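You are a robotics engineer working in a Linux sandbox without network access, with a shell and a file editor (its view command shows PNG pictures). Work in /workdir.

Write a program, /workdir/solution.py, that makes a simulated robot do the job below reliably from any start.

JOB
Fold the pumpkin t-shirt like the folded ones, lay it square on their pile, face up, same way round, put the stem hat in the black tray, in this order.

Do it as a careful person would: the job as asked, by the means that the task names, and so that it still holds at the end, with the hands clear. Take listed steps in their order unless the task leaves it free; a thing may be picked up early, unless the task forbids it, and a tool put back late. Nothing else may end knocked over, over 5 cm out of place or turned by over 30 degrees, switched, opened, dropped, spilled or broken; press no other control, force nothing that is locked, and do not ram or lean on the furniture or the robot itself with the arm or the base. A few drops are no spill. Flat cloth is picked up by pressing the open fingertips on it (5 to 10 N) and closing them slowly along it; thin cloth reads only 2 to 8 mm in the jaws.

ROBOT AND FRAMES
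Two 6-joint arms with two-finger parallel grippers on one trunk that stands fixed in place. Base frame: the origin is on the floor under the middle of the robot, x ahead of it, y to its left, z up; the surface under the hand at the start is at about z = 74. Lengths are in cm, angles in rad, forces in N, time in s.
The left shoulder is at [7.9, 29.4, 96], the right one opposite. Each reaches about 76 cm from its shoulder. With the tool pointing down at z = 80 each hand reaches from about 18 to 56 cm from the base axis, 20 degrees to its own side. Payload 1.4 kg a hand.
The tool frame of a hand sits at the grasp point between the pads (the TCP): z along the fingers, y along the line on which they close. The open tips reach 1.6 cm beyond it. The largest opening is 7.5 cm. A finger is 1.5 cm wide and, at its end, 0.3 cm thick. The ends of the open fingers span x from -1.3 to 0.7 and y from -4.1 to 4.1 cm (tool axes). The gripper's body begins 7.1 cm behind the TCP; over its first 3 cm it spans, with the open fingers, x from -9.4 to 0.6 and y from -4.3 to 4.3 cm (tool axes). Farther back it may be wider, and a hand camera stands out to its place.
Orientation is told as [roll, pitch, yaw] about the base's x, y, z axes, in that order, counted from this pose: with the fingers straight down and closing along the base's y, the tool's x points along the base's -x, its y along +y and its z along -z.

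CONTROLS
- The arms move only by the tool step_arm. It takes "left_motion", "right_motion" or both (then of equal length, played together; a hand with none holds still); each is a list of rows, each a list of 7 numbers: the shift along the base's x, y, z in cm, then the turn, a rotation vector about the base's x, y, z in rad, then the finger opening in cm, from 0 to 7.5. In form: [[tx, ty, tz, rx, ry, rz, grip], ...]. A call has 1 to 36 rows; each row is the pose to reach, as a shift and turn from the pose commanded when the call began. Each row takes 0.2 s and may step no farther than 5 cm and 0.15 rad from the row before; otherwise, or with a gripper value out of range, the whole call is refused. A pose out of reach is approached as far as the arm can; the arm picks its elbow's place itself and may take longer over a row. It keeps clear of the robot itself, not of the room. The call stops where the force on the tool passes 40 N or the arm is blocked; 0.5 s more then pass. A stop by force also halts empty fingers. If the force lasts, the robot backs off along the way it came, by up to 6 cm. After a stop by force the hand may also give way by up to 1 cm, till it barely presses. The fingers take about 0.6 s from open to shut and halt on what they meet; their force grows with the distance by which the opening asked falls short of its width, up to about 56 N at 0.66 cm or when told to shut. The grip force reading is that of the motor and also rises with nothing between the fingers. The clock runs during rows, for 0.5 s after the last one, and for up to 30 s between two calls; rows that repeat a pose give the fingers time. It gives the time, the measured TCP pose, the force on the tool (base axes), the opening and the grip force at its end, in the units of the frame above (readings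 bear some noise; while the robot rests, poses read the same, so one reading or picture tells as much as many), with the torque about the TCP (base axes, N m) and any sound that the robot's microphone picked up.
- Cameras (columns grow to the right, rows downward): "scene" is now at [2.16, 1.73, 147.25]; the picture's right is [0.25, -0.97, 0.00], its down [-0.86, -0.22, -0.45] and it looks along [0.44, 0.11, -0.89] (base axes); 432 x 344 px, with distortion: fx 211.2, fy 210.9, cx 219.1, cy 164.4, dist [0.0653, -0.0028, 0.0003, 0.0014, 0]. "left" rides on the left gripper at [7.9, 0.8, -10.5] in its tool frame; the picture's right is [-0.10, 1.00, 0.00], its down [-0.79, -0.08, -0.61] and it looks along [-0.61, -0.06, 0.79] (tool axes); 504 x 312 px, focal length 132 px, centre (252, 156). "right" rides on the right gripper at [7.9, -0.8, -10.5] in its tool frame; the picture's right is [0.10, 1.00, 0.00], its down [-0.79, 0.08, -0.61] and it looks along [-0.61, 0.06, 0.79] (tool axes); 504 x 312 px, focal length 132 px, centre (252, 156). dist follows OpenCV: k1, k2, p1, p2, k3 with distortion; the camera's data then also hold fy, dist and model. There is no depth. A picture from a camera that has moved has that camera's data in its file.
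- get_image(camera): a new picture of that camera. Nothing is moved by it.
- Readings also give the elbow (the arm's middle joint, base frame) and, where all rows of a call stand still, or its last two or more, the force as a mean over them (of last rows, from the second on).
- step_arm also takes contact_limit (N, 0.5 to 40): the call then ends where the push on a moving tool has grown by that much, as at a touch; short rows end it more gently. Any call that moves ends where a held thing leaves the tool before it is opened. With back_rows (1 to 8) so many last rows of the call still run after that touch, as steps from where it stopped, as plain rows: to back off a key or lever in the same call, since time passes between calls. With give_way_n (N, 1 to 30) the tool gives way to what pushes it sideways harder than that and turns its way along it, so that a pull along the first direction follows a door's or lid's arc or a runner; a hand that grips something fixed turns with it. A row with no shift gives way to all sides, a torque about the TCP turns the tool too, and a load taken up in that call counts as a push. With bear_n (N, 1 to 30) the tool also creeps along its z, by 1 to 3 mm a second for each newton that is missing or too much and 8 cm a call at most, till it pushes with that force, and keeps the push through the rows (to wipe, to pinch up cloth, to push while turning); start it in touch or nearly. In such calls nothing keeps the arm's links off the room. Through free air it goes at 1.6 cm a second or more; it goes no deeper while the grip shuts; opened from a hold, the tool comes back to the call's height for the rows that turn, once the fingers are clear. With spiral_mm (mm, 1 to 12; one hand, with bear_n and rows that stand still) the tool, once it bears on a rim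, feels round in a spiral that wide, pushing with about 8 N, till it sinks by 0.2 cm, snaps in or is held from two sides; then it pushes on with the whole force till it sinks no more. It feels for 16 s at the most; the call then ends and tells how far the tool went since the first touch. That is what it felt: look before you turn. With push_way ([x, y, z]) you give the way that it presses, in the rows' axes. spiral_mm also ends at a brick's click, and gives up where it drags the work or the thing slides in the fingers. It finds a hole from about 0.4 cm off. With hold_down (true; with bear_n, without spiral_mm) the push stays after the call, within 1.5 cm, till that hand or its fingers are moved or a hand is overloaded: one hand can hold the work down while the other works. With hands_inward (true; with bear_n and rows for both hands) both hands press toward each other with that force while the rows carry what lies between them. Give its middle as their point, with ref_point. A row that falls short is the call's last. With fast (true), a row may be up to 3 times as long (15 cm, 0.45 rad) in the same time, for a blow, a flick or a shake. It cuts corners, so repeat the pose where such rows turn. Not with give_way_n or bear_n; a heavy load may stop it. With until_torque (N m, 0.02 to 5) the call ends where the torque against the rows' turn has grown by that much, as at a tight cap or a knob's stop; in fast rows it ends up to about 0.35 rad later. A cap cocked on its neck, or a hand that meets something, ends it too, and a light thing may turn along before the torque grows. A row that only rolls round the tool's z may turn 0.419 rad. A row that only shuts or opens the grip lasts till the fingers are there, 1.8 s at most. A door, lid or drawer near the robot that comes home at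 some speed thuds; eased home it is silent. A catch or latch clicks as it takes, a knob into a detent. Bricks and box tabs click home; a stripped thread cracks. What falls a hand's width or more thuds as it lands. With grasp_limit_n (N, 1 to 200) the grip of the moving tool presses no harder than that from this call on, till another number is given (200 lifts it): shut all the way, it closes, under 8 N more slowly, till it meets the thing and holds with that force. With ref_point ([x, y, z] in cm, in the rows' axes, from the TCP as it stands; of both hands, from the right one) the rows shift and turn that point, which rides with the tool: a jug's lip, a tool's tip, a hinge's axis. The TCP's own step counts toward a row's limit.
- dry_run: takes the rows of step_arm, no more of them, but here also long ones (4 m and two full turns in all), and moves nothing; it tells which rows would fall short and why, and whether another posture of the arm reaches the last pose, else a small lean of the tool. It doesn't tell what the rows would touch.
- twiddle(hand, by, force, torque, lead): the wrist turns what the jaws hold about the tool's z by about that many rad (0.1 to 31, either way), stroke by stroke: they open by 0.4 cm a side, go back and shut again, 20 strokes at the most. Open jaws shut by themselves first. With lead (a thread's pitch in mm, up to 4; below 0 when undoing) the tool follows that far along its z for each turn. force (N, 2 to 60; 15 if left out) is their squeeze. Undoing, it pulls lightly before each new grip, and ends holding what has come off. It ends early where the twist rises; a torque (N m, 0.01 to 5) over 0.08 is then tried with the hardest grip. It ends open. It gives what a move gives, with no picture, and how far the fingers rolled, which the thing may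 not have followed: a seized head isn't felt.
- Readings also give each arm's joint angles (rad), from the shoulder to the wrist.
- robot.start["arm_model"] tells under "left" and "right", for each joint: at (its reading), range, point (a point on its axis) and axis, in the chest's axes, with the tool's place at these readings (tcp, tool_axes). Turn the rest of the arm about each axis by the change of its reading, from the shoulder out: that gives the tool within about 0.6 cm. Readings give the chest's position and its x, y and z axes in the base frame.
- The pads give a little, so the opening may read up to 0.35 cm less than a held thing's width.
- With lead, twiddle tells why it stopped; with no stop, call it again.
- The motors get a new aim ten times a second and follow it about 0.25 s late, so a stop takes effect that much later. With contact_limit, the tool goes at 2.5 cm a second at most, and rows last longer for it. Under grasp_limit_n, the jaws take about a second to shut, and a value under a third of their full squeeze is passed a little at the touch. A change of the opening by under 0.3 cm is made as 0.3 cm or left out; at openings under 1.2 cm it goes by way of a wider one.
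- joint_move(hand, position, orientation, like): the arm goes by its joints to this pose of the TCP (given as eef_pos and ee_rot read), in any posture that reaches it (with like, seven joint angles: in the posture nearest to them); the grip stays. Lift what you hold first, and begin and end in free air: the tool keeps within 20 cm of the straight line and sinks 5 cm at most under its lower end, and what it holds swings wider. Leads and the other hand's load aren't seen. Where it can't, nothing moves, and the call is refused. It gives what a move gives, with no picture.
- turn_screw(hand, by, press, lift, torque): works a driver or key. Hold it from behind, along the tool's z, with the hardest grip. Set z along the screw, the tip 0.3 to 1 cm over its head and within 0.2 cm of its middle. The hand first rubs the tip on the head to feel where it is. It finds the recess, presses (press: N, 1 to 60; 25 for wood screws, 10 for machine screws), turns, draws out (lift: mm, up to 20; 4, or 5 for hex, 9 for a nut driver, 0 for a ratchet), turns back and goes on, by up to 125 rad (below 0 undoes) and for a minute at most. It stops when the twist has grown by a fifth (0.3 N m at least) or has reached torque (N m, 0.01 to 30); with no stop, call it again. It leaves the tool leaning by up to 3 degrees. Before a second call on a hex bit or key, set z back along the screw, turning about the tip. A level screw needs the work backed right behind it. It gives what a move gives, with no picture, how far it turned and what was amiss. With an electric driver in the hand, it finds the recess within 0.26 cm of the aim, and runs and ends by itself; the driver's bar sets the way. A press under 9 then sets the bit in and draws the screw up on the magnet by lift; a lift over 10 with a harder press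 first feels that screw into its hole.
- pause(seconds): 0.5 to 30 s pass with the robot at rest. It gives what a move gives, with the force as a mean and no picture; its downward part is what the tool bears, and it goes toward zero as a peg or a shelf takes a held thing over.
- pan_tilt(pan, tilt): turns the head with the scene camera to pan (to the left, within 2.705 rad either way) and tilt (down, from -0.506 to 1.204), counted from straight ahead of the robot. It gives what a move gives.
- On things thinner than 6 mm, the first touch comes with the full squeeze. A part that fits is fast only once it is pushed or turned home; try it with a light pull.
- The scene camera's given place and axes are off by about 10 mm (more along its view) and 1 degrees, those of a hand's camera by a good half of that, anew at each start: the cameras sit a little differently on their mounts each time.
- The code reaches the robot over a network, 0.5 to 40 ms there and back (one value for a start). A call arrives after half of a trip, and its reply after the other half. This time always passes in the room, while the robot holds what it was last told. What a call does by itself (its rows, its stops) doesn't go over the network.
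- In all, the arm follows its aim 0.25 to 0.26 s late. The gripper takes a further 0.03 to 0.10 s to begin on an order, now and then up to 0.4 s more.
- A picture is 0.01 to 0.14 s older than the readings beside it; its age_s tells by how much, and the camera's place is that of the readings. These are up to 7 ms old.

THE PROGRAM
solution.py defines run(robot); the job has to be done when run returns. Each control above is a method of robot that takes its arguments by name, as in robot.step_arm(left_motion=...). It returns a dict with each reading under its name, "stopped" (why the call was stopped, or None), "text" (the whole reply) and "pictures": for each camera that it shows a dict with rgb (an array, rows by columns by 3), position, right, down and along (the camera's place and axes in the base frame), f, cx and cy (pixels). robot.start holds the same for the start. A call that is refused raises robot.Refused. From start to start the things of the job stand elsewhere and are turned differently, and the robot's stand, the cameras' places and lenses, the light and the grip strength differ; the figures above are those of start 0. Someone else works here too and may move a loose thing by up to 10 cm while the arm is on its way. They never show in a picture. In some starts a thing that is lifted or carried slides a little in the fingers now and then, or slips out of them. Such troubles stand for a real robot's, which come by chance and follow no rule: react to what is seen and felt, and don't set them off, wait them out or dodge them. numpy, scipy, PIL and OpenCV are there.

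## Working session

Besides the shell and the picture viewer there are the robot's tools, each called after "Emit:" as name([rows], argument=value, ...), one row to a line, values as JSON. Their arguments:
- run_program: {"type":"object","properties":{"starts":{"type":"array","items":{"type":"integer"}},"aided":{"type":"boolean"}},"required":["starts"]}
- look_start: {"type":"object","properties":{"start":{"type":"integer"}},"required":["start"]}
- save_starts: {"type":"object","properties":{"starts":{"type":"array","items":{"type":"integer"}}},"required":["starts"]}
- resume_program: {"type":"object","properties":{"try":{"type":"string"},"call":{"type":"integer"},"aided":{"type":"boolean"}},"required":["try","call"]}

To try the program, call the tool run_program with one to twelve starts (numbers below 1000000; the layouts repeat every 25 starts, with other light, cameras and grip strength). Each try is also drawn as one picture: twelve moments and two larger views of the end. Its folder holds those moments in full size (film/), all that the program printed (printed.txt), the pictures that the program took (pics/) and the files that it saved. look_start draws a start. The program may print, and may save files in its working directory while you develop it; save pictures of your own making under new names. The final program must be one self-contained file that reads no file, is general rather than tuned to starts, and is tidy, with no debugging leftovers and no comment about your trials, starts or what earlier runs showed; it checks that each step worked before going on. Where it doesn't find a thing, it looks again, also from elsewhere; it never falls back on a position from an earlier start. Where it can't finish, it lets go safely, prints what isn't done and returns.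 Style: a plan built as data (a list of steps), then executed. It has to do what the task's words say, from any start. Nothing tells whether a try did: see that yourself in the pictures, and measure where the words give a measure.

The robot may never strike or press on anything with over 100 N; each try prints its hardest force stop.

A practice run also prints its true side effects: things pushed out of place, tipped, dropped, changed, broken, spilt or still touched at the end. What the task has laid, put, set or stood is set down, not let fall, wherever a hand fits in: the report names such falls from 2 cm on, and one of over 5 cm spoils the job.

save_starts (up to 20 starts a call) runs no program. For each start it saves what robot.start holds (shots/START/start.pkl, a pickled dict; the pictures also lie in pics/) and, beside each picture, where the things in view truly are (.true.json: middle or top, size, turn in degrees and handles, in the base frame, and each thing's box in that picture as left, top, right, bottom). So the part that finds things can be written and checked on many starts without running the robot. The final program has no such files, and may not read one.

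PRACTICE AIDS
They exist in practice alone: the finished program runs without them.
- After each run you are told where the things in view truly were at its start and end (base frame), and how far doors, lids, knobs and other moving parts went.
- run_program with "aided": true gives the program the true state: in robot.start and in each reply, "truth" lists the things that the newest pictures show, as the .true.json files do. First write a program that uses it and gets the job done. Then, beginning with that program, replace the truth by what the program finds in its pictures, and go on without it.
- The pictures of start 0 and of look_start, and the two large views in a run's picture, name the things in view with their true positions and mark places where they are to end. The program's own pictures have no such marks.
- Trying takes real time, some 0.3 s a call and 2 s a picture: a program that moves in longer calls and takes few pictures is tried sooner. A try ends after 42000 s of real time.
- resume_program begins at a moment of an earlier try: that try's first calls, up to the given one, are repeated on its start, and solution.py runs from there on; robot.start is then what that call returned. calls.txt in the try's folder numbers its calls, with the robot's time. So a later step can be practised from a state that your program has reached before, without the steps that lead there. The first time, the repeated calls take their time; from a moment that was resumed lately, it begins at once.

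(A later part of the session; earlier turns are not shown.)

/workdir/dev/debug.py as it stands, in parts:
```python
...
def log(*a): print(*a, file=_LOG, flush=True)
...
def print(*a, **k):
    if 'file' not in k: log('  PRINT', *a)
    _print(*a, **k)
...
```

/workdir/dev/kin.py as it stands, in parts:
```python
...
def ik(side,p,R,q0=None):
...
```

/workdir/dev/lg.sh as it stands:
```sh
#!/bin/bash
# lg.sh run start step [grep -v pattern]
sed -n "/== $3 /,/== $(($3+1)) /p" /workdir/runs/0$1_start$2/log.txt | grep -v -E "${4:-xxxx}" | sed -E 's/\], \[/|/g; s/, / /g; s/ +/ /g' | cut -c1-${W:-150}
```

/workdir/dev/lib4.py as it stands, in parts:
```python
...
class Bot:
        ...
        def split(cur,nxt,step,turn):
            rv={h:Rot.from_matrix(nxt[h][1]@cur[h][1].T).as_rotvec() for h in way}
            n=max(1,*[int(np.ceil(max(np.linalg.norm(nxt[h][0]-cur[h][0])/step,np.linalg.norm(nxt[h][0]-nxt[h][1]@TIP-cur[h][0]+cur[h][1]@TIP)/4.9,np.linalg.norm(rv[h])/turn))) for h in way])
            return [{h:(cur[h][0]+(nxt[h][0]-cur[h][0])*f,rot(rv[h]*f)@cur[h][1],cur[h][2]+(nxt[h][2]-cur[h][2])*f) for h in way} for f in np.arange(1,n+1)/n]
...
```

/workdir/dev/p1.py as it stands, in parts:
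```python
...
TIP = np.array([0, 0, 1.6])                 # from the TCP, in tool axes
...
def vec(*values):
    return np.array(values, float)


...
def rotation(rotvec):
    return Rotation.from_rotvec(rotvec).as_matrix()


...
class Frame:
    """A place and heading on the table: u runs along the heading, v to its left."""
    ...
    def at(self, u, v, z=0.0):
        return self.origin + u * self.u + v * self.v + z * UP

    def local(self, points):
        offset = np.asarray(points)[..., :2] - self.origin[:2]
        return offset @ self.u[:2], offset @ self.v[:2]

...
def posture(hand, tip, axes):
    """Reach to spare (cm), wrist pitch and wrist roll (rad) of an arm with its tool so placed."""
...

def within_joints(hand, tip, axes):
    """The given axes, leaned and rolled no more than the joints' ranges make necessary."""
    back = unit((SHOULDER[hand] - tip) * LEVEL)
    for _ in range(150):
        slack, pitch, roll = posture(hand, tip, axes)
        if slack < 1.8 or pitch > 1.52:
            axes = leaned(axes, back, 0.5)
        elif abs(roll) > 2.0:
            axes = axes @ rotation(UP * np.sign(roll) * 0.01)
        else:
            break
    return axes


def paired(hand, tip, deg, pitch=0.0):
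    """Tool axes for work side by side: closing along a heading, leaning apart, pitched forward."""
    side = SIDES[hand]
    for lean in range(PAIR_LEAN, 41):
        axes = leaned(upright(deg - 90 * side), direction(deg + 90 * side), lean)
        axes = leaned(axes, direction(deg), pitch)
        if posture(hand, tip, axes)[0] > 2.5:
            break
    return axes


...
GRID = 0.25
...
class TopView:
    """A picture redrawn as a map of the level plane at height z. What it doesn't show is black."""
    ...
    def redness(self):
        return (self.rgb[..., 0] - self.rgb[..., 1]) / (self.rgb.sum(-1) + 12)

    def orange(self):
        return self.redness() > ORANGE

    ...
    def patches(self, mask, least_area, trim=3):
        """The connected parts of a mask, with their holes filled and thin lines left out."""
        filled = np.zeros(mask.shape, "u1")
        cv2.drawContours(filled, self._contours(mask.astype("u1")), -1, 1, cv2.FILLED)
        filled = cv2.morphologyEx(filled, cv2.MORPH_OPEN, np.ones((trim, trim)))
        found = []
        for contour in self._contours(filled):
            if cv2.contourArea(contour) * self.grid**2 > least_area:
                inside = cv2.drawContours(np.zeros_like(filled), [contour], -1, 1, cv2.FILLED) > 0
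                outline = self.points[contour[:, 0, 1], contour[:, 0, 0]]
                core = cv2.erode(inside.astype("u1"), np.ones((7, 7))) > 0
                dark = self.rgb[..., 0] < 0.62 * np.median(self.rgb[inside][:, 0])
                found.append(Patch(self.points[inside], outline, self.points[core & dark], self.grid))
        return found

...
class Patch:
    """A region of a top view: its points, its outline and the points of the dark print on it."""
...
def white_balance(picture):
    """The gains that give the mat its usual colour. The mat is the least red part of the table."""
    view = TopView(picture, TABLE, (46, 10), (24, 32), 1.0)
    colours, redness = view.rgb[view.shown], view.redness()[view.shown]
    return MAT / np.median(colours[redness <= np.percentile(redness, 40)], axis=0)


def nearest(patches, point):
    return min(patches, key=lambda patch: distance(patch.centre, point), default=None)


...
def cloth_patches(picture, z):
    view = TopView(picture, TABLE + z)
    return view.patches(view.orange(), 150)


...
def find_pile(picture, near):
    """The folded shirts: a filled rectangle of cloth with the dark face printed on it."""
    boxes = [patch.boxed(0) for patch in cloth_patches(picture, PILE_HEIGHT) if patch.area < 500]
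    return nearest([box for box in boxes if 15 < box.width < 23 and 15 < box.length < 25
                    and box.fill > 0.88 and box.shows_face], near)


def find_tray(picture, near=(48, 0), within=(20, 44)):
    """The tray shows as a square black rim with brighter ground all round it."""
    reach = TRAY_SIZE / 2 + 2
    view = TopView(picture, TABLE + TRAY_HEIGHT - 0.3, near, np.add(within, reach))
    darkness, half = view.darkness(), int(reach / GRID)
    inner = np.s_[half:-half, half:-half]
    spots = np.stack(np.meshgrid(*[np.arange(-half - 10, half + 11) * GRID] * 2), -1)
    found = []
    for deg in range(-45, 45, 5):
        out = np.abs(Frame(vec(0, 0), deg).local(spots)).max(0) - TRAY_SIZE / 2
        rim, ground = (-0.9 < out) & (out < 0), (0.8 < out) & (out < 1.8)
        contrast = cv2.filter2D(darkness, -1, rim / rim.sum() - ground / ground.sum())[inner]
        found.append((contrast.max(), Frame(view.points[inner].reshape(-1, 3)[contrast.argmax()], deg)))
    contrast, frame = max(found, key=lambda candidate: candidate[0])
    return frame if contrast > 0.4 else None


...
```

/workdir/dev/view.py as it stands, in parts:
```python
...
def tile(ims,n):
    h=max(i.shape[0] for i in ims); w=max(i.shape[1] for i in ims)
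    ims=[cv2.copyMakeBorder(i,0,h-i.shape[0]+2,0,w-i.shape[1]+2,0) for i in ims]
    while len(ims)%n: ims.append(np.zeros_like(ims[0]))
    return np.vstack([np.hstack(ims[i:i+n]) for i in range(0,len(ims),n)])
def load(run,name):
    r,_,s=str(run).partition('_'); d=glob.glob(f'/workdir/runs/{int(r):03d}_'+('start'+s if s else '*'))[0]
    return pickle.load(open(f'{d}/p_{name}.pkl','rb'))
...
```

```bash
cd /workdir/dev; W=260 ./lg.sh 24 104 9 "rise|park|match|pic" | sed -n 14,26p; cat kin.py | head -50; python3 -c "
import pickle,glob
s=pickle.load(open(glob.glob('/workdir/shots/0/start.pkl')[0],'rb'))
for j in s['arm_model']['right']['joints'] if 'joints' in s['arm_model']['right'] else s['arm_model']['right'].items(): print(j)"
```

```text
165 [217] reach_over l[35.9 9.5 76.5][34 -29 -116] F[1 -1 1] o0.28/53 r[36.1 -0.9 75.7][-34 -29 100] F[0 1 1] o0.1/52 
166 [218] reach_over l[37. 9.4 76.9][34 -28 -116] F[0 0 -2] o3.35/0 r[37.2 -1.4 75.7][-34 -28 99] F[0 0 0] o3.35/0 
167 [219] reach_over l[37.5 9.5 76.5][15 -32 -106] F[-1 0 0] o3.35/0 r[37.5 -1.2 75.6][-15 -32 90] F[-2 -1 1] o3.35/0 
168 [221] press l[38. 9.2 74.7][16 -32 -106] F[-1 0 4] o3.35/0 r[38. -0.8 73.9][-15 -33 91] F[-2 0 3] o3.35/0 
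169 [224] widen_grip l[38.9 8.5 74.2][30 -31 -114] F[-2 0 6] o0.59/10 r[39. -0. 73.5][-29 -33 98] F[-2 -2 6] o0.6/8 
170 [225] lift l[38.1 9.4 75.6][25 -31 -111] F[0 0 -2] o0.56/8 r[38.9 -1.2 74.5][-25 -30 95] F[-1 1 -1] o0.59/7 
173 [227] carry l[41.4 8.8 85.1][-1 -32 -98] F[0 0 -1] o0.55/7 r[40. -4.2 85.4][1 -32 81] F[-1 0 -1] o0.57/6 
176 [229] carry l[44.5 8. 98.8][11 -33 -104] F[2 -1 1] o0.55/8 r[43.4 -4.9 98.9][-11 -32 88] F[2 1 0] o0.57/6 
177 [233] carry l[23.2 -15.3 99.6][12 -33 -100] F[0 0 0] o0.55/7 r[22.1 -28.2 98.8][-24 -32 98] F[1 1 0] o0.57/5 
 !! right hand out of reach approached as far as the arm can: row 15 (row 15: joint 4 6 at its end (1 is at the shoulder); short by 0.3 cm and 0.122 rad)
180 [234] carry l[22.8 -15.3 99.2][12 -33 -100] F[0 0 1] o0.55/7 r[21.6 -28.3 98.2][-25 -39 87] F[1 2 0] o0.39/53 
 !! right hand out of reach approached as far as the arm can: row 3 (row 3: joint 4 6 at its end (1 is at the shoulder); short by 0.2 cm and 0.105 rad)
 PRINT Trouble in 'lay the shirt on the pile': row 1 steps farther than a row can; nothing moved
import numpy as np, pickle
from scipy.spatial.transform import Rotation as Rot
from scipy.optimize import least_squares
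S=pickle.load(open('/workdir/shots/0/start.pkl','rb'))
M=S['arm_model']
R0=np.diag([-1.,1,-1])
def fk(side,q):
    m=M[side]; R=np.eye(3); t=np.zeros(3)
    for i in range(7):
        a=np.array(m['axis'][i]); 
        if not a.any(): continue
        p=np.array(m['point'][i]); Ri=Rot.from_rotvec(a/np.linalg.norm(a)*(q[i]-m['at'][i])).as_matrix()
        t=t+R@(p-Ri@p); R=R@Ri
    return R@np.array(m['tcp'])+t+[0,0,96], R@np.array(m['tool_axes']).T
def ik(side,p,R,q0=None):
    m=M[side]; idx=[0,1,3,4,5,6]
    lo=np.array(m['range'])[idx,0]; hi=np.array(m['range'])[idx,1]
    def full(x): q=np.zeros(7); q[idx]=x; return q
    def f(x):
        P,Q=fk(side,full(x)); return np.r_[P-p,20*Rot.from_matrix(Q@R.T).as_rotvec()]
    x0=np.array(m['at'] if q0 is None else q0)[idx]
    r=least_squares(f,np.clip(x0,lo+1e-3,hi-1e-3),bounds=(lo,hi),max_nfev=60)
    return full(r.x),np.linalg.norm(r.fun)
def pose(side,p,yaw,tilt):
    "yaw about z, then lean the fingers outward from the shoulder by tilt"
    sh=np.array([6,30 if side=='left' else -30]); d=np.array(p[:2])-sh; d=d/np.linalg.norm(d)
    ax=np.array([d[1],-d[0],0])
    return Rot.from_rotvec(ax*tilt).as_matrix()@Rot.from_euler('z',yaw).as_matrix()@R0
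if __name__=='__main__':
    for z in (75.6,85,95,105,118):
      for rel in (0,1.57):
        out=[]
        for tilt in (0,15,30,45,60,75,90):
            ok=[]
            q=None
            for r in np.arange(10,80,2.):
                p=np.array([6+r,30,z]); qq,e=ik('left',p,pose('left',p,rel,np.radians(tilt)),q)
                if e<0.2: ok.append(r); q=qq
            out.append(f"{tilt}:{min(ok) if ok else None}-{max(ok) if ok else None}")
        print(z,rel,out)
('at', [0.51819, 0.2351, 0.0, 1.66906, 1.23203, 1.56486, 0.51871])
('range', [[-2.58309, 3.01942], [-1.53589, 2.05949], [0.0, 0.0], [0.03491, 3.05433], [-1.53589, 1.53589], [0.03491, 3.10669], [-2.05949, 2.05949]])
('point', [[6.0, -30.0, -4.09], [7.74, -29.01, 0.0], [7.74, -29.01, 0.0], [13.08, -25.96, 25.67], [34.89, -13.52, 23.33], [38.36, -11.55, 15.95], [34.94, -13.48, 12.4]])
('axis', [[0.0, 0.0, 1.0], [-0.4953, 0.8687, 0.0], [0.0, 0.0, 0.0], [-0.4953, 0.8687, 0.0], [-0.4953, 0.8687, 0.0], [-0.8687, -0.4953, -0.0054], [0.0018, 0.0079, -1.0]])
('slides', [False, False, False, False, False, False, False])
('tcp', [30.56, -13.37, -0.71])
('tool_axes', [[-1.0, 0.0004, -0.0018], [0.0004, 1.0, 0.0079], [0.0018, 0.0079, -1.0]])
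```

```bash
cd /workdir/dev; cat > t1.py <<'EOF'
import kin, numpy as np
from p1 import *
np.set_printoptions(precision=2,suppress=True)
for x,y,z,deg,pitch in [(22,-28,98.8,-8,-10),(18.5,-30,98.7,-3,-10),(18.5,-30,95,-3,-10),(18.5,-30,92,-3,-5),(18.5,-27,95,0,-10),(18.5,-17,98,0,-10),(22,-31,95,3,-10),(22,-31,98,3,-10)]:
    tip=vec(x,y,z); a0=paired('right',tip,deg,pitch); a=within_joints('right',tip,a0)
    q,e=kin.ik('right',tip-a@TIP,a,np.array([0,-.3,0,1.9,1.4,1.2,-1.5]))
    print((x,y,z),'model',np.array(posture('right',tip,a0)),np.array(posture('right',tip,a)),'turned',round(np.degrees(Rotation.from_matrix(a@a0.T).magnitude())),'ik',q[[0,1,3,4,5,6]],round(e,2))
EOF
python3 t1.py
```

```text
(22, -28, 98.8) model [22.18  1.48  1.78] [22.18  1.48  1.78] turned 0 ik [-0.3  -0.58  2.17  1.48  0.98 -1.76] 0.0
(18.5, -30, 98.7) model [22.33  1.72  2.23] [37.44  1.77 -1.68] turned 75 ik [-1.02 -1.54  2.99  0.77  0.03 -2.06] 8.47
(18.5, -30, 95) model [25.75  1.58  2.23] [38.08  1.52 -1.7 ] turned 73 ik [-0.95 -1.54  3.05  0.77  0.12 -2.06] 9.04
(18.5, -30, 92) model [27.59  1.46  2.15] [27.33  1.44  1.99] turned 7 ik [-0.51 -0.51  2.4   1.45  1.02 -1.98] 0.0
(18.5, -27, 95) model [26.37  1.51  1.99] [26.37  1.51  1.99] turned 0 ik [-0.33 -0.68  2.36  1.51  0.97 -1.97] 0.0
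(18.5, -17, 98) model [24.95  1.11  0.92] [24.95  1.11  0.92] turned 0 ik [ 0.62 -0.76  2.3   1.12  1.21 -0.91] 0.0
(22, -31, 95) model [23.73  1.5   2.25] [23.22  1.48  1.99] turned 13 ik [-0.48 -0.38  2.22  1.48  1.   -1.98] 0.0
(22, -31, 98) model [21.14  1.62  2.25] [38.24  1.74 -1.65] turned 75 ik [-0.96 -1.54  3.05  0.57  0.13 -2.06] 6.16
```

```bash
cd /workdir/dev; cp p1.py old_p1_24.py; cp p2.py old_p2_24.py
python3 - <<'EOF'
s=open('p1.py').read()
a=s.index('def within_joints'); b=s.index('def paired')
s=s[:a]+'''def within_joints(hand, tip, axes):
    """The given axes, turned no more than the joints' ranges make necessary."""
    def misses(turn):
        slack, pitch, roll = posture(hand, tip, rotation(turn) @ axes)
        return [*turn, *(30 * np.maximum([(1.8 - slack) / 10, pitch - 1.5, abs(roll) - 1.98], 0))]

    return rotation(least_squares(misses, np.zeros(3)).x) @ axes


'''+s[b:]
s=s.replace('''def find_tray(picture''','''def match_face(face, seen):
    """The frame of a seen print, given that of the same print elsewhere, and how alike they are."""
    def drawn(points, frame, half):
        bins = np.arange(-half, half + 0.01, GRID)
        return cv2.GaussianBlur(np.histogram2d(*frame.local(points), (bins, bins))[0].astype("f4"), (0, 0), 1.5)

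    pattern, found = drawn(face.printed, face.frame, 10), []
    for deg in face.frame.deg + np.arange(-40, 41.0):
        frame = Frame(seen.printed.mean(0) + face.frame.origin - face.printed.mean(0), deg)
        score = cv2.matchTemplate(drawn(seen.printed, frame, 15), pattern, cv2.TM_CCORR_NORMED)
        shift = np.array(np.unravel_index(score.argmax(), score.shape)) * GRID - 5
        found.append((Frame(frame.at(*shift), deg), score.max()))
    return max(found, key=lambda candidate: candidate[1])


def find_tray(picture''')
open('p1.py','w').write(s)
EOF
python3 t1.py
cat > t2.py <<'EOF'
from view import *
import p1; from p1 import *
def pic(spec,n):
    p,r,_=load(spec,n); return {**p,'rgb':(p['rgb']*white_balance(p)).astype('f4')},r
ims=[]
for spec in sys.argv[1:]:
    p0,r=pic(spec,'S8'); P=[t for t in r['truth'] if t['name'].startswith('folded')][0]
    pile=find_pile(p0,vec(*P['centre'])); p,r=pic(spec,'S9'); T=[t for t in r['truth'] if t['name']=='pumpkin t-shirt'][0]
    st=nearest(cloth_patches(p,7.0),pile.centre); f,q=match_face(pile,st)
    print(spec,'pile deg',pile.frame.deg,'true',P['yaw']+90,'shift',np.round(pile.frame.local(f.origin),1),'turn',f.deg-pile.frame.deg,'q',round(float(q),2),'nape pred',np.round(f.at(9.9,0)[:2]-pile.frame.at(9.9,0)[:2],1),'true',np.round(np.array(T['neck'][:2])-Frame(vec(*P['centre']),P['yaw']+90).at(8.7,0)[:2],1))
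    im=np.zeros((240,240,3),'u1')
    for pts,fr,c in((pile.printed,pile.frame,1),(st.printed,f,2)):
        u,v=fr.local(pts); 
        for a,b in zip(u,v): im[int(120-a*8):int(120-a*8)+2,int(120-b*8):int(120-b*8)+2,c]=255
    ims.append(im)
cv2.imwrite('/workdir/v/o.png',tile(ims,8))
EOF
python3 t2.py 24_103 24_106 24_108 24_110 24_111 24_100 21_81 21_85
```

```text
(22, -28, 98.8) model [22.18  1.48  1.78] [22.18  1.48  1.78] turned 0 ik [-0.3  -0.58  2.17  1.48  0.98 -1.76] 0.0
(18.5, -30, 98.7) model [22.33  1.72  2.23] [23.43  1.5   1.69] turned 15 ik [-0.22 -0.82  2.23  1.5   1.19 -1.66] 0.0
(18.5, -30, 95) model [25.75  1.58  2.23] [25.93  1.5   1.98] turned 6 ik [-0.43 -0.69  2.34  1.5   1.07 -1.96] 0.0
(18.5, -30, 92) model [27.59  1.46  2.15] [27.57  1.42  1.98] turned 4 ik [-0.43 -0.57  2.42  1.42  1.07 -1.96] 0.0
(18.5, -27, 95) model [26.37  1.51  1.99] [26.38  1.5   1.97] turned 1 ik [-0.32 -0.69  2.36  1.5   0.98 -1.95] 0.0
(18.5, -17, 98) model [24.95  1.11  0.92] [24.95  1.11  0.92] turned 0 ik [ 0.62 -0.76  2.3   1.12  1.21 -0.91] 0.0
(22, -31, 95) model [23.73  1.5   2.25] [23.89  1.42  1.98] turned 8 ik [-0.37 -0.48  2.25  1.43  1.09 -1.97] 0.0
(22, -31, 98) model [21.14  1.62  2.25] [21.96  1.5   1.98] turned 9 ik [-0.37 -0.54  2.16  1.51  1.08 -1.96] 0.0
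24_103 pile deg 0.0 true 0.0 shift [ 1.7 -2.8] turn -4.0 q 0.72 nape pred [ 1.7 -3.5] true [-0.3 -0.8]
24_106 pile deg 3.0 true 2.0 shift [-0.6  0.7] turn 8.0 q 0.93 nape pred [-0.8  2. ] true [-2.5  1.8]
24_108 pile deg 8.0 true 5.0 shift [-1.6 -1.6] turn 9.0 q 0.78 nape pred [-1.7 -0.3] true [-2.6  1.4]
24_110 pile deg 1.0 true 1.0 shift [-1.4 -2.3] turn 13.0 q 0.87 nape pred [-1.7 -0.1] true [-3.1 -1. ]
24_111 pile deg 8.0 true 5.0 shift [ 1.8 -0.6] turn 10.0 q 0.92 nape pred [1.4 1.3] true [-1.8  2.8]
24_100 pile deg 2.0 true 1.0 shift [-1.3  2.3] turn -13.0 q 0.73 nape pred [-1.6 -0. ] true [-5.9  5.9]
21_81 pile deg 0.0 true 2.0 shift [0.  0.1] turn -3.0 q 0.8 nape pred [ 0.  -0.4] true [-0.4  0.1]
21_85 pile deg 0.0 true 1.0 shift [ 0.2 -0.9] turn -5.0 q 0.91 nape pred [ 0.2 -1.8] true [-0.8 -0.3]
```

View /workdir/v/o.png

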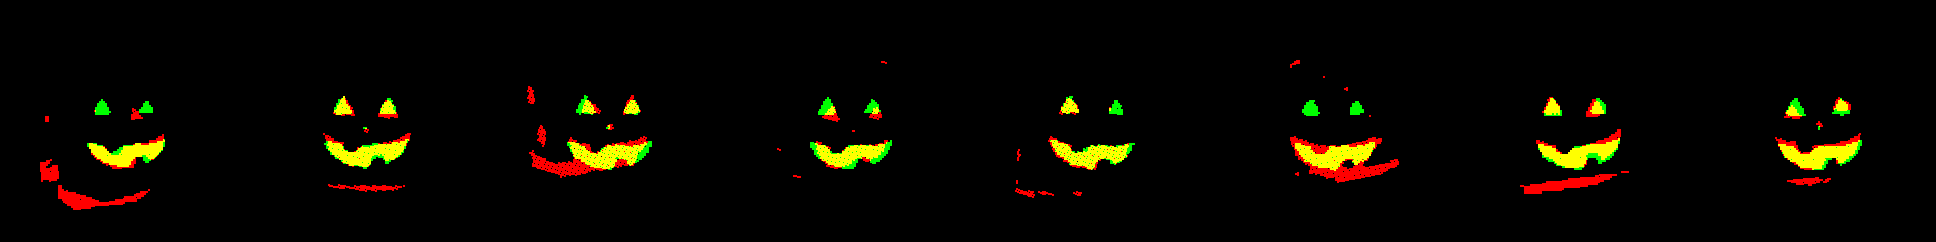

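```bash
cd /workdir/dev; python3 - <<'EOF'
s=open('p1.py').read()
s=s.replace('''                dark = self.rgb[..., 0] < 0.62 * np.median(self.rgb[inside][:, 0])
                found.append(Patch(self.points[inside], outline, self.points[core & dark], self.grid))''','''                grey = self.redness() < 0.65 * np.median(self.redness()[inside])
                dark = self.rgb[..., 0] < 0.85 * np.median(self.rgb[inside][:, 0])
                found.append(Patch(self.points[inside], outline, self.points[core & grey & dark], self.grid))''')
open('p1.py','w').write(s)
EOF
sed -i 's/cloth_patches(p,7.0)/cloth_patches(p,7.7)/' t2.py; python3 t2.py 24_103 24_106 24_108 24_110 24_111 24_100 21_81 21_85 24_101 24_102 24_104 24_105 24_107 21_82 21_80 21_84
cat > t3.py <<'EOF'
from view import *
from p1 import *
out=[]
for f in sorted(glob.glob('/workdir/runs/02[014]_start*/p_S0.pkl')+glob.glob('/workdir/runs/02[014]_start*/p_S7.pkl')):
    p,r,_=pickle.load(open(f,'rb')); p={**p,'rgb':(p['rgb']*white_balance(p)).astype('f4')}
    P=[t for t in r['truth'] if t['name'].startswith('folded')][0]; ps=cloth_patches(p,4.1); a=nearest(ps,P['centre'])
    out.append((round(len(a.printed)/16),[round(len(b.printed)/16) for b in ps if b is not a]))
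print(sorted(o[0] for o in out)); print(sorted(sum((o[1] for o in out),[])))
EOF
python3 t3.py
```

```text
[1, 2, 2, 2, 3, 3, 3, 3, 3, 3, 3, 3, 3, 3, 3, 3, 3, 4, 4, 4, 4, 4, 4, 4, 4, 4, 4, 4, 4, 4, 4, 4, 5, 5, 5, 5, 5, 5, 5, 5, 5, 5, 5, 6, 6, 6, 6, 6, 6, 6, 6, 6, 6, 6, 7, 7, 7, 7, 7, 7, 7, 8, 9, 9, 9, 9, 14]
[0, 0, 0, 0, 0, 0, 0, 0, 0, 0, 0, 0, 0, 0, 0, 0, 0, 0, 0, 0, 0, 0, 0, 0, 0, 0, 0, 0, 0, 0, 0, 0, 0, 0, 0, 0, 0, 0, 0, 0, 0, 0, 0, 0, 0, 0, 0, 0, 0, 0, 0, 0, 0, 0, 0, 0, 0, 0, 0, 0, 0, 0, 0, 0, 0, 0, 0]Traceback (most recent call last):
  File "/workdir/dev/t2.py", line 9, in <module>
    st=nearest(cloth_patches(p,7.7),pile.centre); f,q=match_face(pile,st)
                                    ^^^^^^^^^^^
AttributeError: 'NoneType' object has no attribute 'centre'
```

View /workdir/v/o.png

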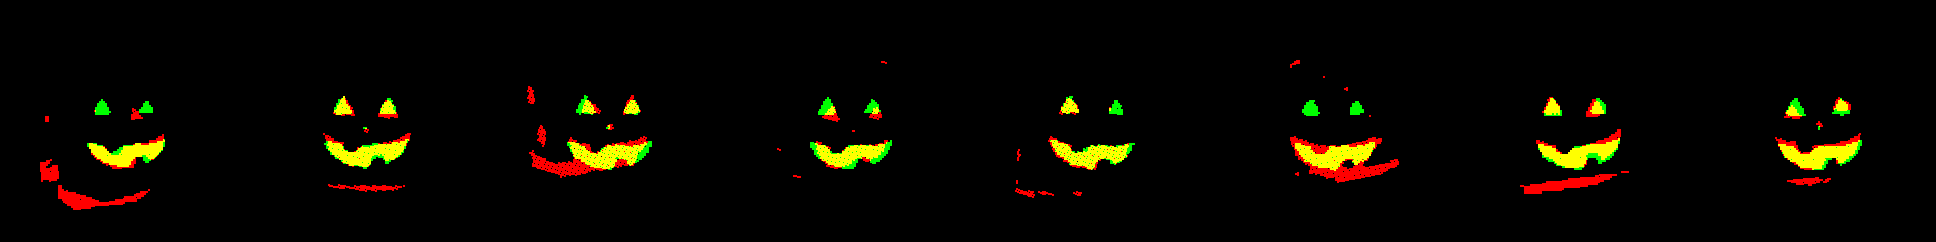

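```bash
cd /workdir/dev; cat > t4.py <<'EOF'
from view import *
from p1 import *
ims=[]
for spec in sys.argv[1:]:
    p,r,_=load(spec,'S9'); p={**p,'rgb':(p['rgb']*white_balance(p)).astype('f4')}; P=[t for t in r['truth'] if t['name'].startswith('folded')][0]
    v=TopView(p,81.7,P['centre'],14); R,G,B=np.moveaxis(v.rgb,-1,0); m=v.orange()
    a=R/np.median(R[m]); b=v.redness()/np.median(v.redness()[m]); c=(R-B)/np.median((R-B)[m])
    col=[(x*170).clip(0,255).astype('u1').T[::-1,::-1] for x in (a,b,a*b,a*b*b)]
    ims.append(cv2.resize(np.vstack(col),None,fx=1.5,fy=1.5))
cv2.imwrite('/workdir/v/o.png',np.hstack(ims))
EOF
python3 t4.py 24_103 24_106 24_108 24_110 24_111 24_100 21_81 21_85
```

```text
(no output)
```

View /workdir/v/o.png

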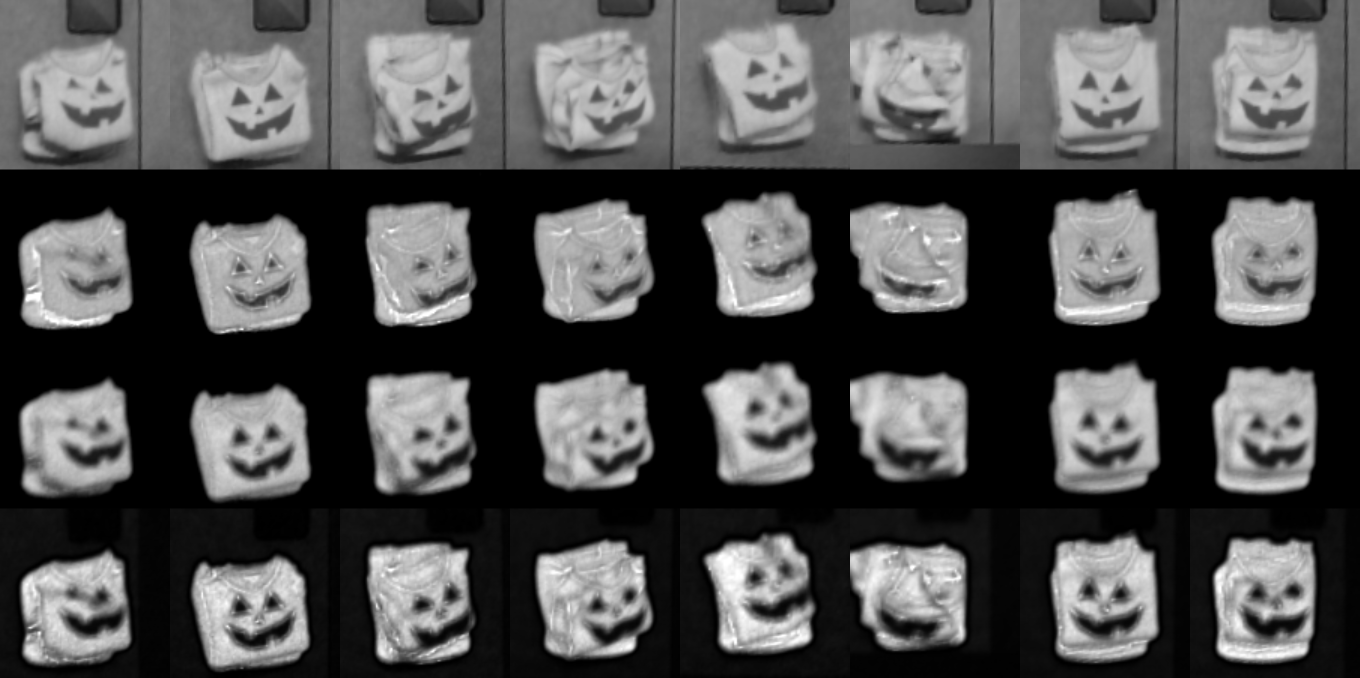

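```bash
cd /workdir/dev; python3 - <<'EOF'
s=open('p1.py').read()
s=s.replace('''                grey = self.redness() < 0.65 * np.median(self.redness()[inside])
                dark = self.rgb[..., 0] < 0.85 * np.median(self.rgb[inside][:, 0])
                found.append(Patch(self.points[inside], outline, self.points[core & grey & dark], self.grid))''','''                vivid = self.rgb[..., 0] - self.rgb[..., 1]
                printed = core & (vivid < 0.6 * np.median(vivid[inside]))
                found.append(Patch(self.points[inside], outline, self.points[printed], self.grid))''').replace("np.ones((7, 7))) > 0","np.ones((9, 9))) > 0")
open('p1.py','w').write(s)
EOF
python3 t2.py 24_103 24_106 24_108 24_110 24_111 24_100 21_81 21_85 24_101 24_102 24_104 24_105 24_107 21_82 21_80 21_84 2>&1 | tail -16; python3 t3.py
```

```text
24_103 pile deg 0.0 true 0.0 shift [ 1.3 -2.3] turn 2.0 q 0.8 nape pred [ 1.3 -2. ] true [-0.3 -0.8]
24_106 pile deg 3.0 true 2.0 shift [-0.7  0.9] turn 10.0 q 0.95 nape pred [-1.   2.6] true [-2.5  1.8]
24_108 pile deg 8.0 true 5.0 shift [-1.6 -1. ] turn 8.0 q 0.82 nape pred [-1.7  0.1] true [-2.6  1.4]
24_110 pile deg 1.0 true 1.0 shift [-1.8 -2.2] turn 14.0 q 0.88 nape pred [-2.1  0.2] true [-3.1 -1. ]
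24_111 pile deg 8.0 true 5.0 shift [ 1.3 -0.2] turn 9.0 q 0.95 nape pred [1.  1.5] true [-1.8  2.8]
24_100 pile deg 2.0 true 1.0 shift [-1.9  2.3] turn -19.0 q 0.79 nape pred [-2.4 -1. ] true [-5.9  5.9]
21_81 pile deg 0.0 true 2.0 shift [-0.2  0.4] turn 0.0 q 0.94 nape pred [-0.2  0.4] true [-0.4  0.1]
21_85 pile deg 0.0 true 1.0 shift [-0.1 -0.5] turn -1.0 q 0.95 nape pred [-0.1 -0.7] true [-0.8 -0.3]
24_101 pile deg 0.0 true 0.0 shift [ 1.3 -4.7] turn 5.0 q 0.43 nape pred [ 1.2 -3.8] true [-8.8 -6.7]
24_102 pile deg -2.0 true 1.0 shift [-1.3  0.8] turn -32.0 q 0.71 nape pred [-3.  -4.3] true [-11.7 -10.5]
24_104 pile deg -2.0 true -2.0 shift [4.8 5.2] turn 17.0 q 0.45 nape pred [4.7 7.9] true [-20.7  -7.8]
24_105 pile deg 3.0 true 1.0 shift [-3.3  2.5] turn -23.0 q 0.65 nape pred [-4.  -1.6] true [-12.3  -9.4]
24_107 pile deg 3.0 true 3.0 shift [-3.6  3.5] turn 3.0 q 0.76 nape pred [-3.8  3.8] true [-8.7  8.8]
21_82 pile deg 4.0 true 3.0 shift [-3.6  9.5] turn -16.0 q 0.55 nape pred [-4.4  6.5] true [-9.4 11.3]
21_80 pile deg 4.0 true 1.0 shift [nan nan] turn -40.0 q 0.0 nape pred [nan nan] true [-10.8  15.7]
21_84 pile deg -3.0 true 1.0 shift [2.3 4.1] turn -40.0 q 0.32 nape pred [-0.1 -2.3] true [ -7.7 -10.3]
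[20, 20, 22, 22, 22, 22, 22, 22, 22, 23, 23, 23, 23, 23, 23, 23, 24, 24, 24, 24, 24, 24, 24, 24, 24, 24, 24, 24, 24, 24, 24, 25, 25, 25, 25, 25, 25, 25, 25, 25, 25, 25, 25, 25, 25, 25, 25, 25, 26, 26, 26, 26, 26, 26, 26, 26, 26, 26, 26, 26, 27, 27, 27, 27, 27, 27, 30]
[0, 0, 0, 0, 0, 0, 0, 0, 0, 0, 0, 0, 0, 0, 0, 0, 0, 0, 0, 0, 0, 0, 0, 0, 0, 0, 0, 0, 0, 0, 0, 0, 0, 0, 0, 0, 0, 0, 0, 0, 0, 0, 0, 0, 0, 0, 0, 0, 0, 0, 0, 0, 0, 0, 0, 0, 0, 0, 0, 0, 0, 0, 0, 2, 2, 2, 2]
```

```bash
cd /workdir/dev; cat > t5.py <<'EOF'
from view import *
import re
ims=[]
for s in sys.argv[2].split(','):
    L=open(glob.glob(f'/workdir/runs/{int(sys.argv[1]):03d}_start{s}/log.txt')[0]).read().split('== 9')[1]
    m=re.search(r'carry l[^\n]*\n\d+ pic (9l\d+)[^\n]*\n\d+ pic (9r\d+)',L)
    for n in m.groups():
        im=load(f'{sys.argv[1]}_{s}',n)[0]['rgb'][30:230,126:378,::-1]; im=cv2.convertScaleAbs(cv2.resize(im,None,fx=1.1,fy=1.1),alpha=1.25)
        cv2.putText(im,f'{s}/{n}',(4,14),0,.5,(0,255,255),1); ims.append(im)
cv2.imwrite('/workdir/v/o.png',tile(ims,6))
EOF
python3 t5.py 24 101,105,100,102,107,104,103,106,108,110,111
```

```text
(no output)
```

View /workdir/v/o.png

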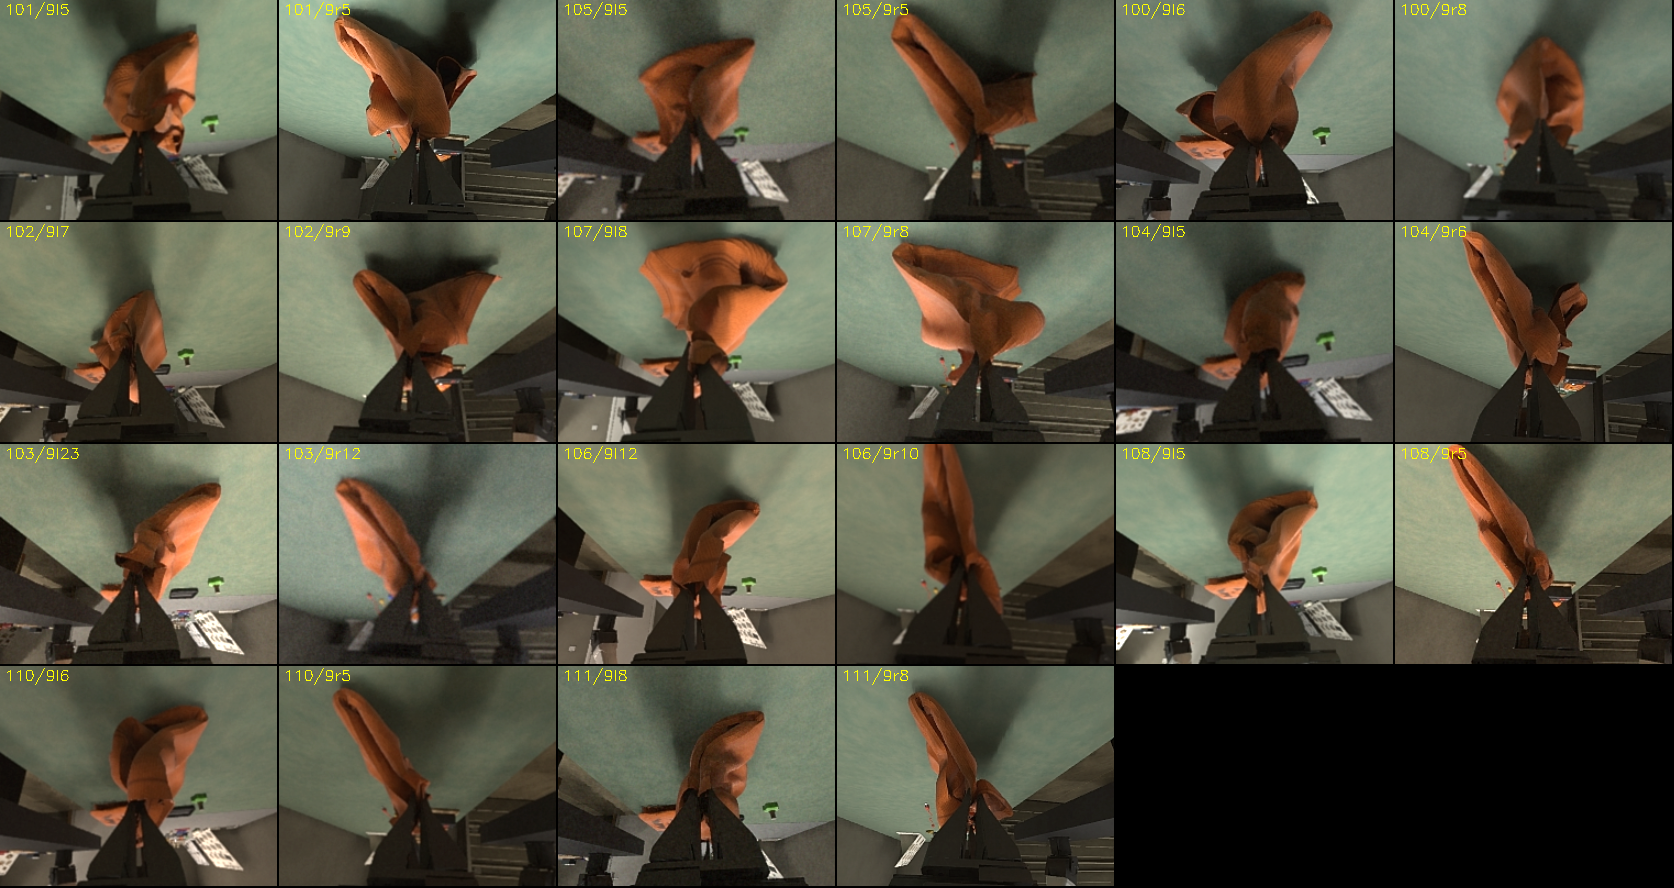

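```bash
cd /workdir/dev; cat > t6.py <<'EOF'
from view import *
import re
ims=[]
for sh in sys.argv[2].split(','):
    s,h=sh[:-1],sh[-1]
    L=open(glob.glob(f'/workdir/runs/{int(sys.argv[1]):03d}_start{s}/log.txt')[0]).read().split('== 9')[1]
    a,b=L.split('> widen',1)
    for n in [re.findall(rf'pic (9{h}\d+)',a)[-1]]+re.findall(rf'pic (9{h}\d+)',b)[:2]:
        im=load(f'{sys.argv[1]}_{s}',n)[0]['rgb'][105:195,197:307,::-1]; im=cv2.resize(im,None,fx=2.5,fy=2.5,interpolation=cv2.INTER_CUBIC); im=(255*(im/255.)**.7).astype('u1')
        if h=='r': im=im[:,::-1].copy()
        cv2.putText(im,f'{s}/{n}',(4,14),0,.5,(0,255,255),1); ims.append(im)
cv2.imwrite('/workdir/v/o.png',tile(ims,6))
EOF
python3 t6.py 24 101l,105l,100r,102l,107l,107r,104l,110l,111l,111r
```

```text
(no output)
```

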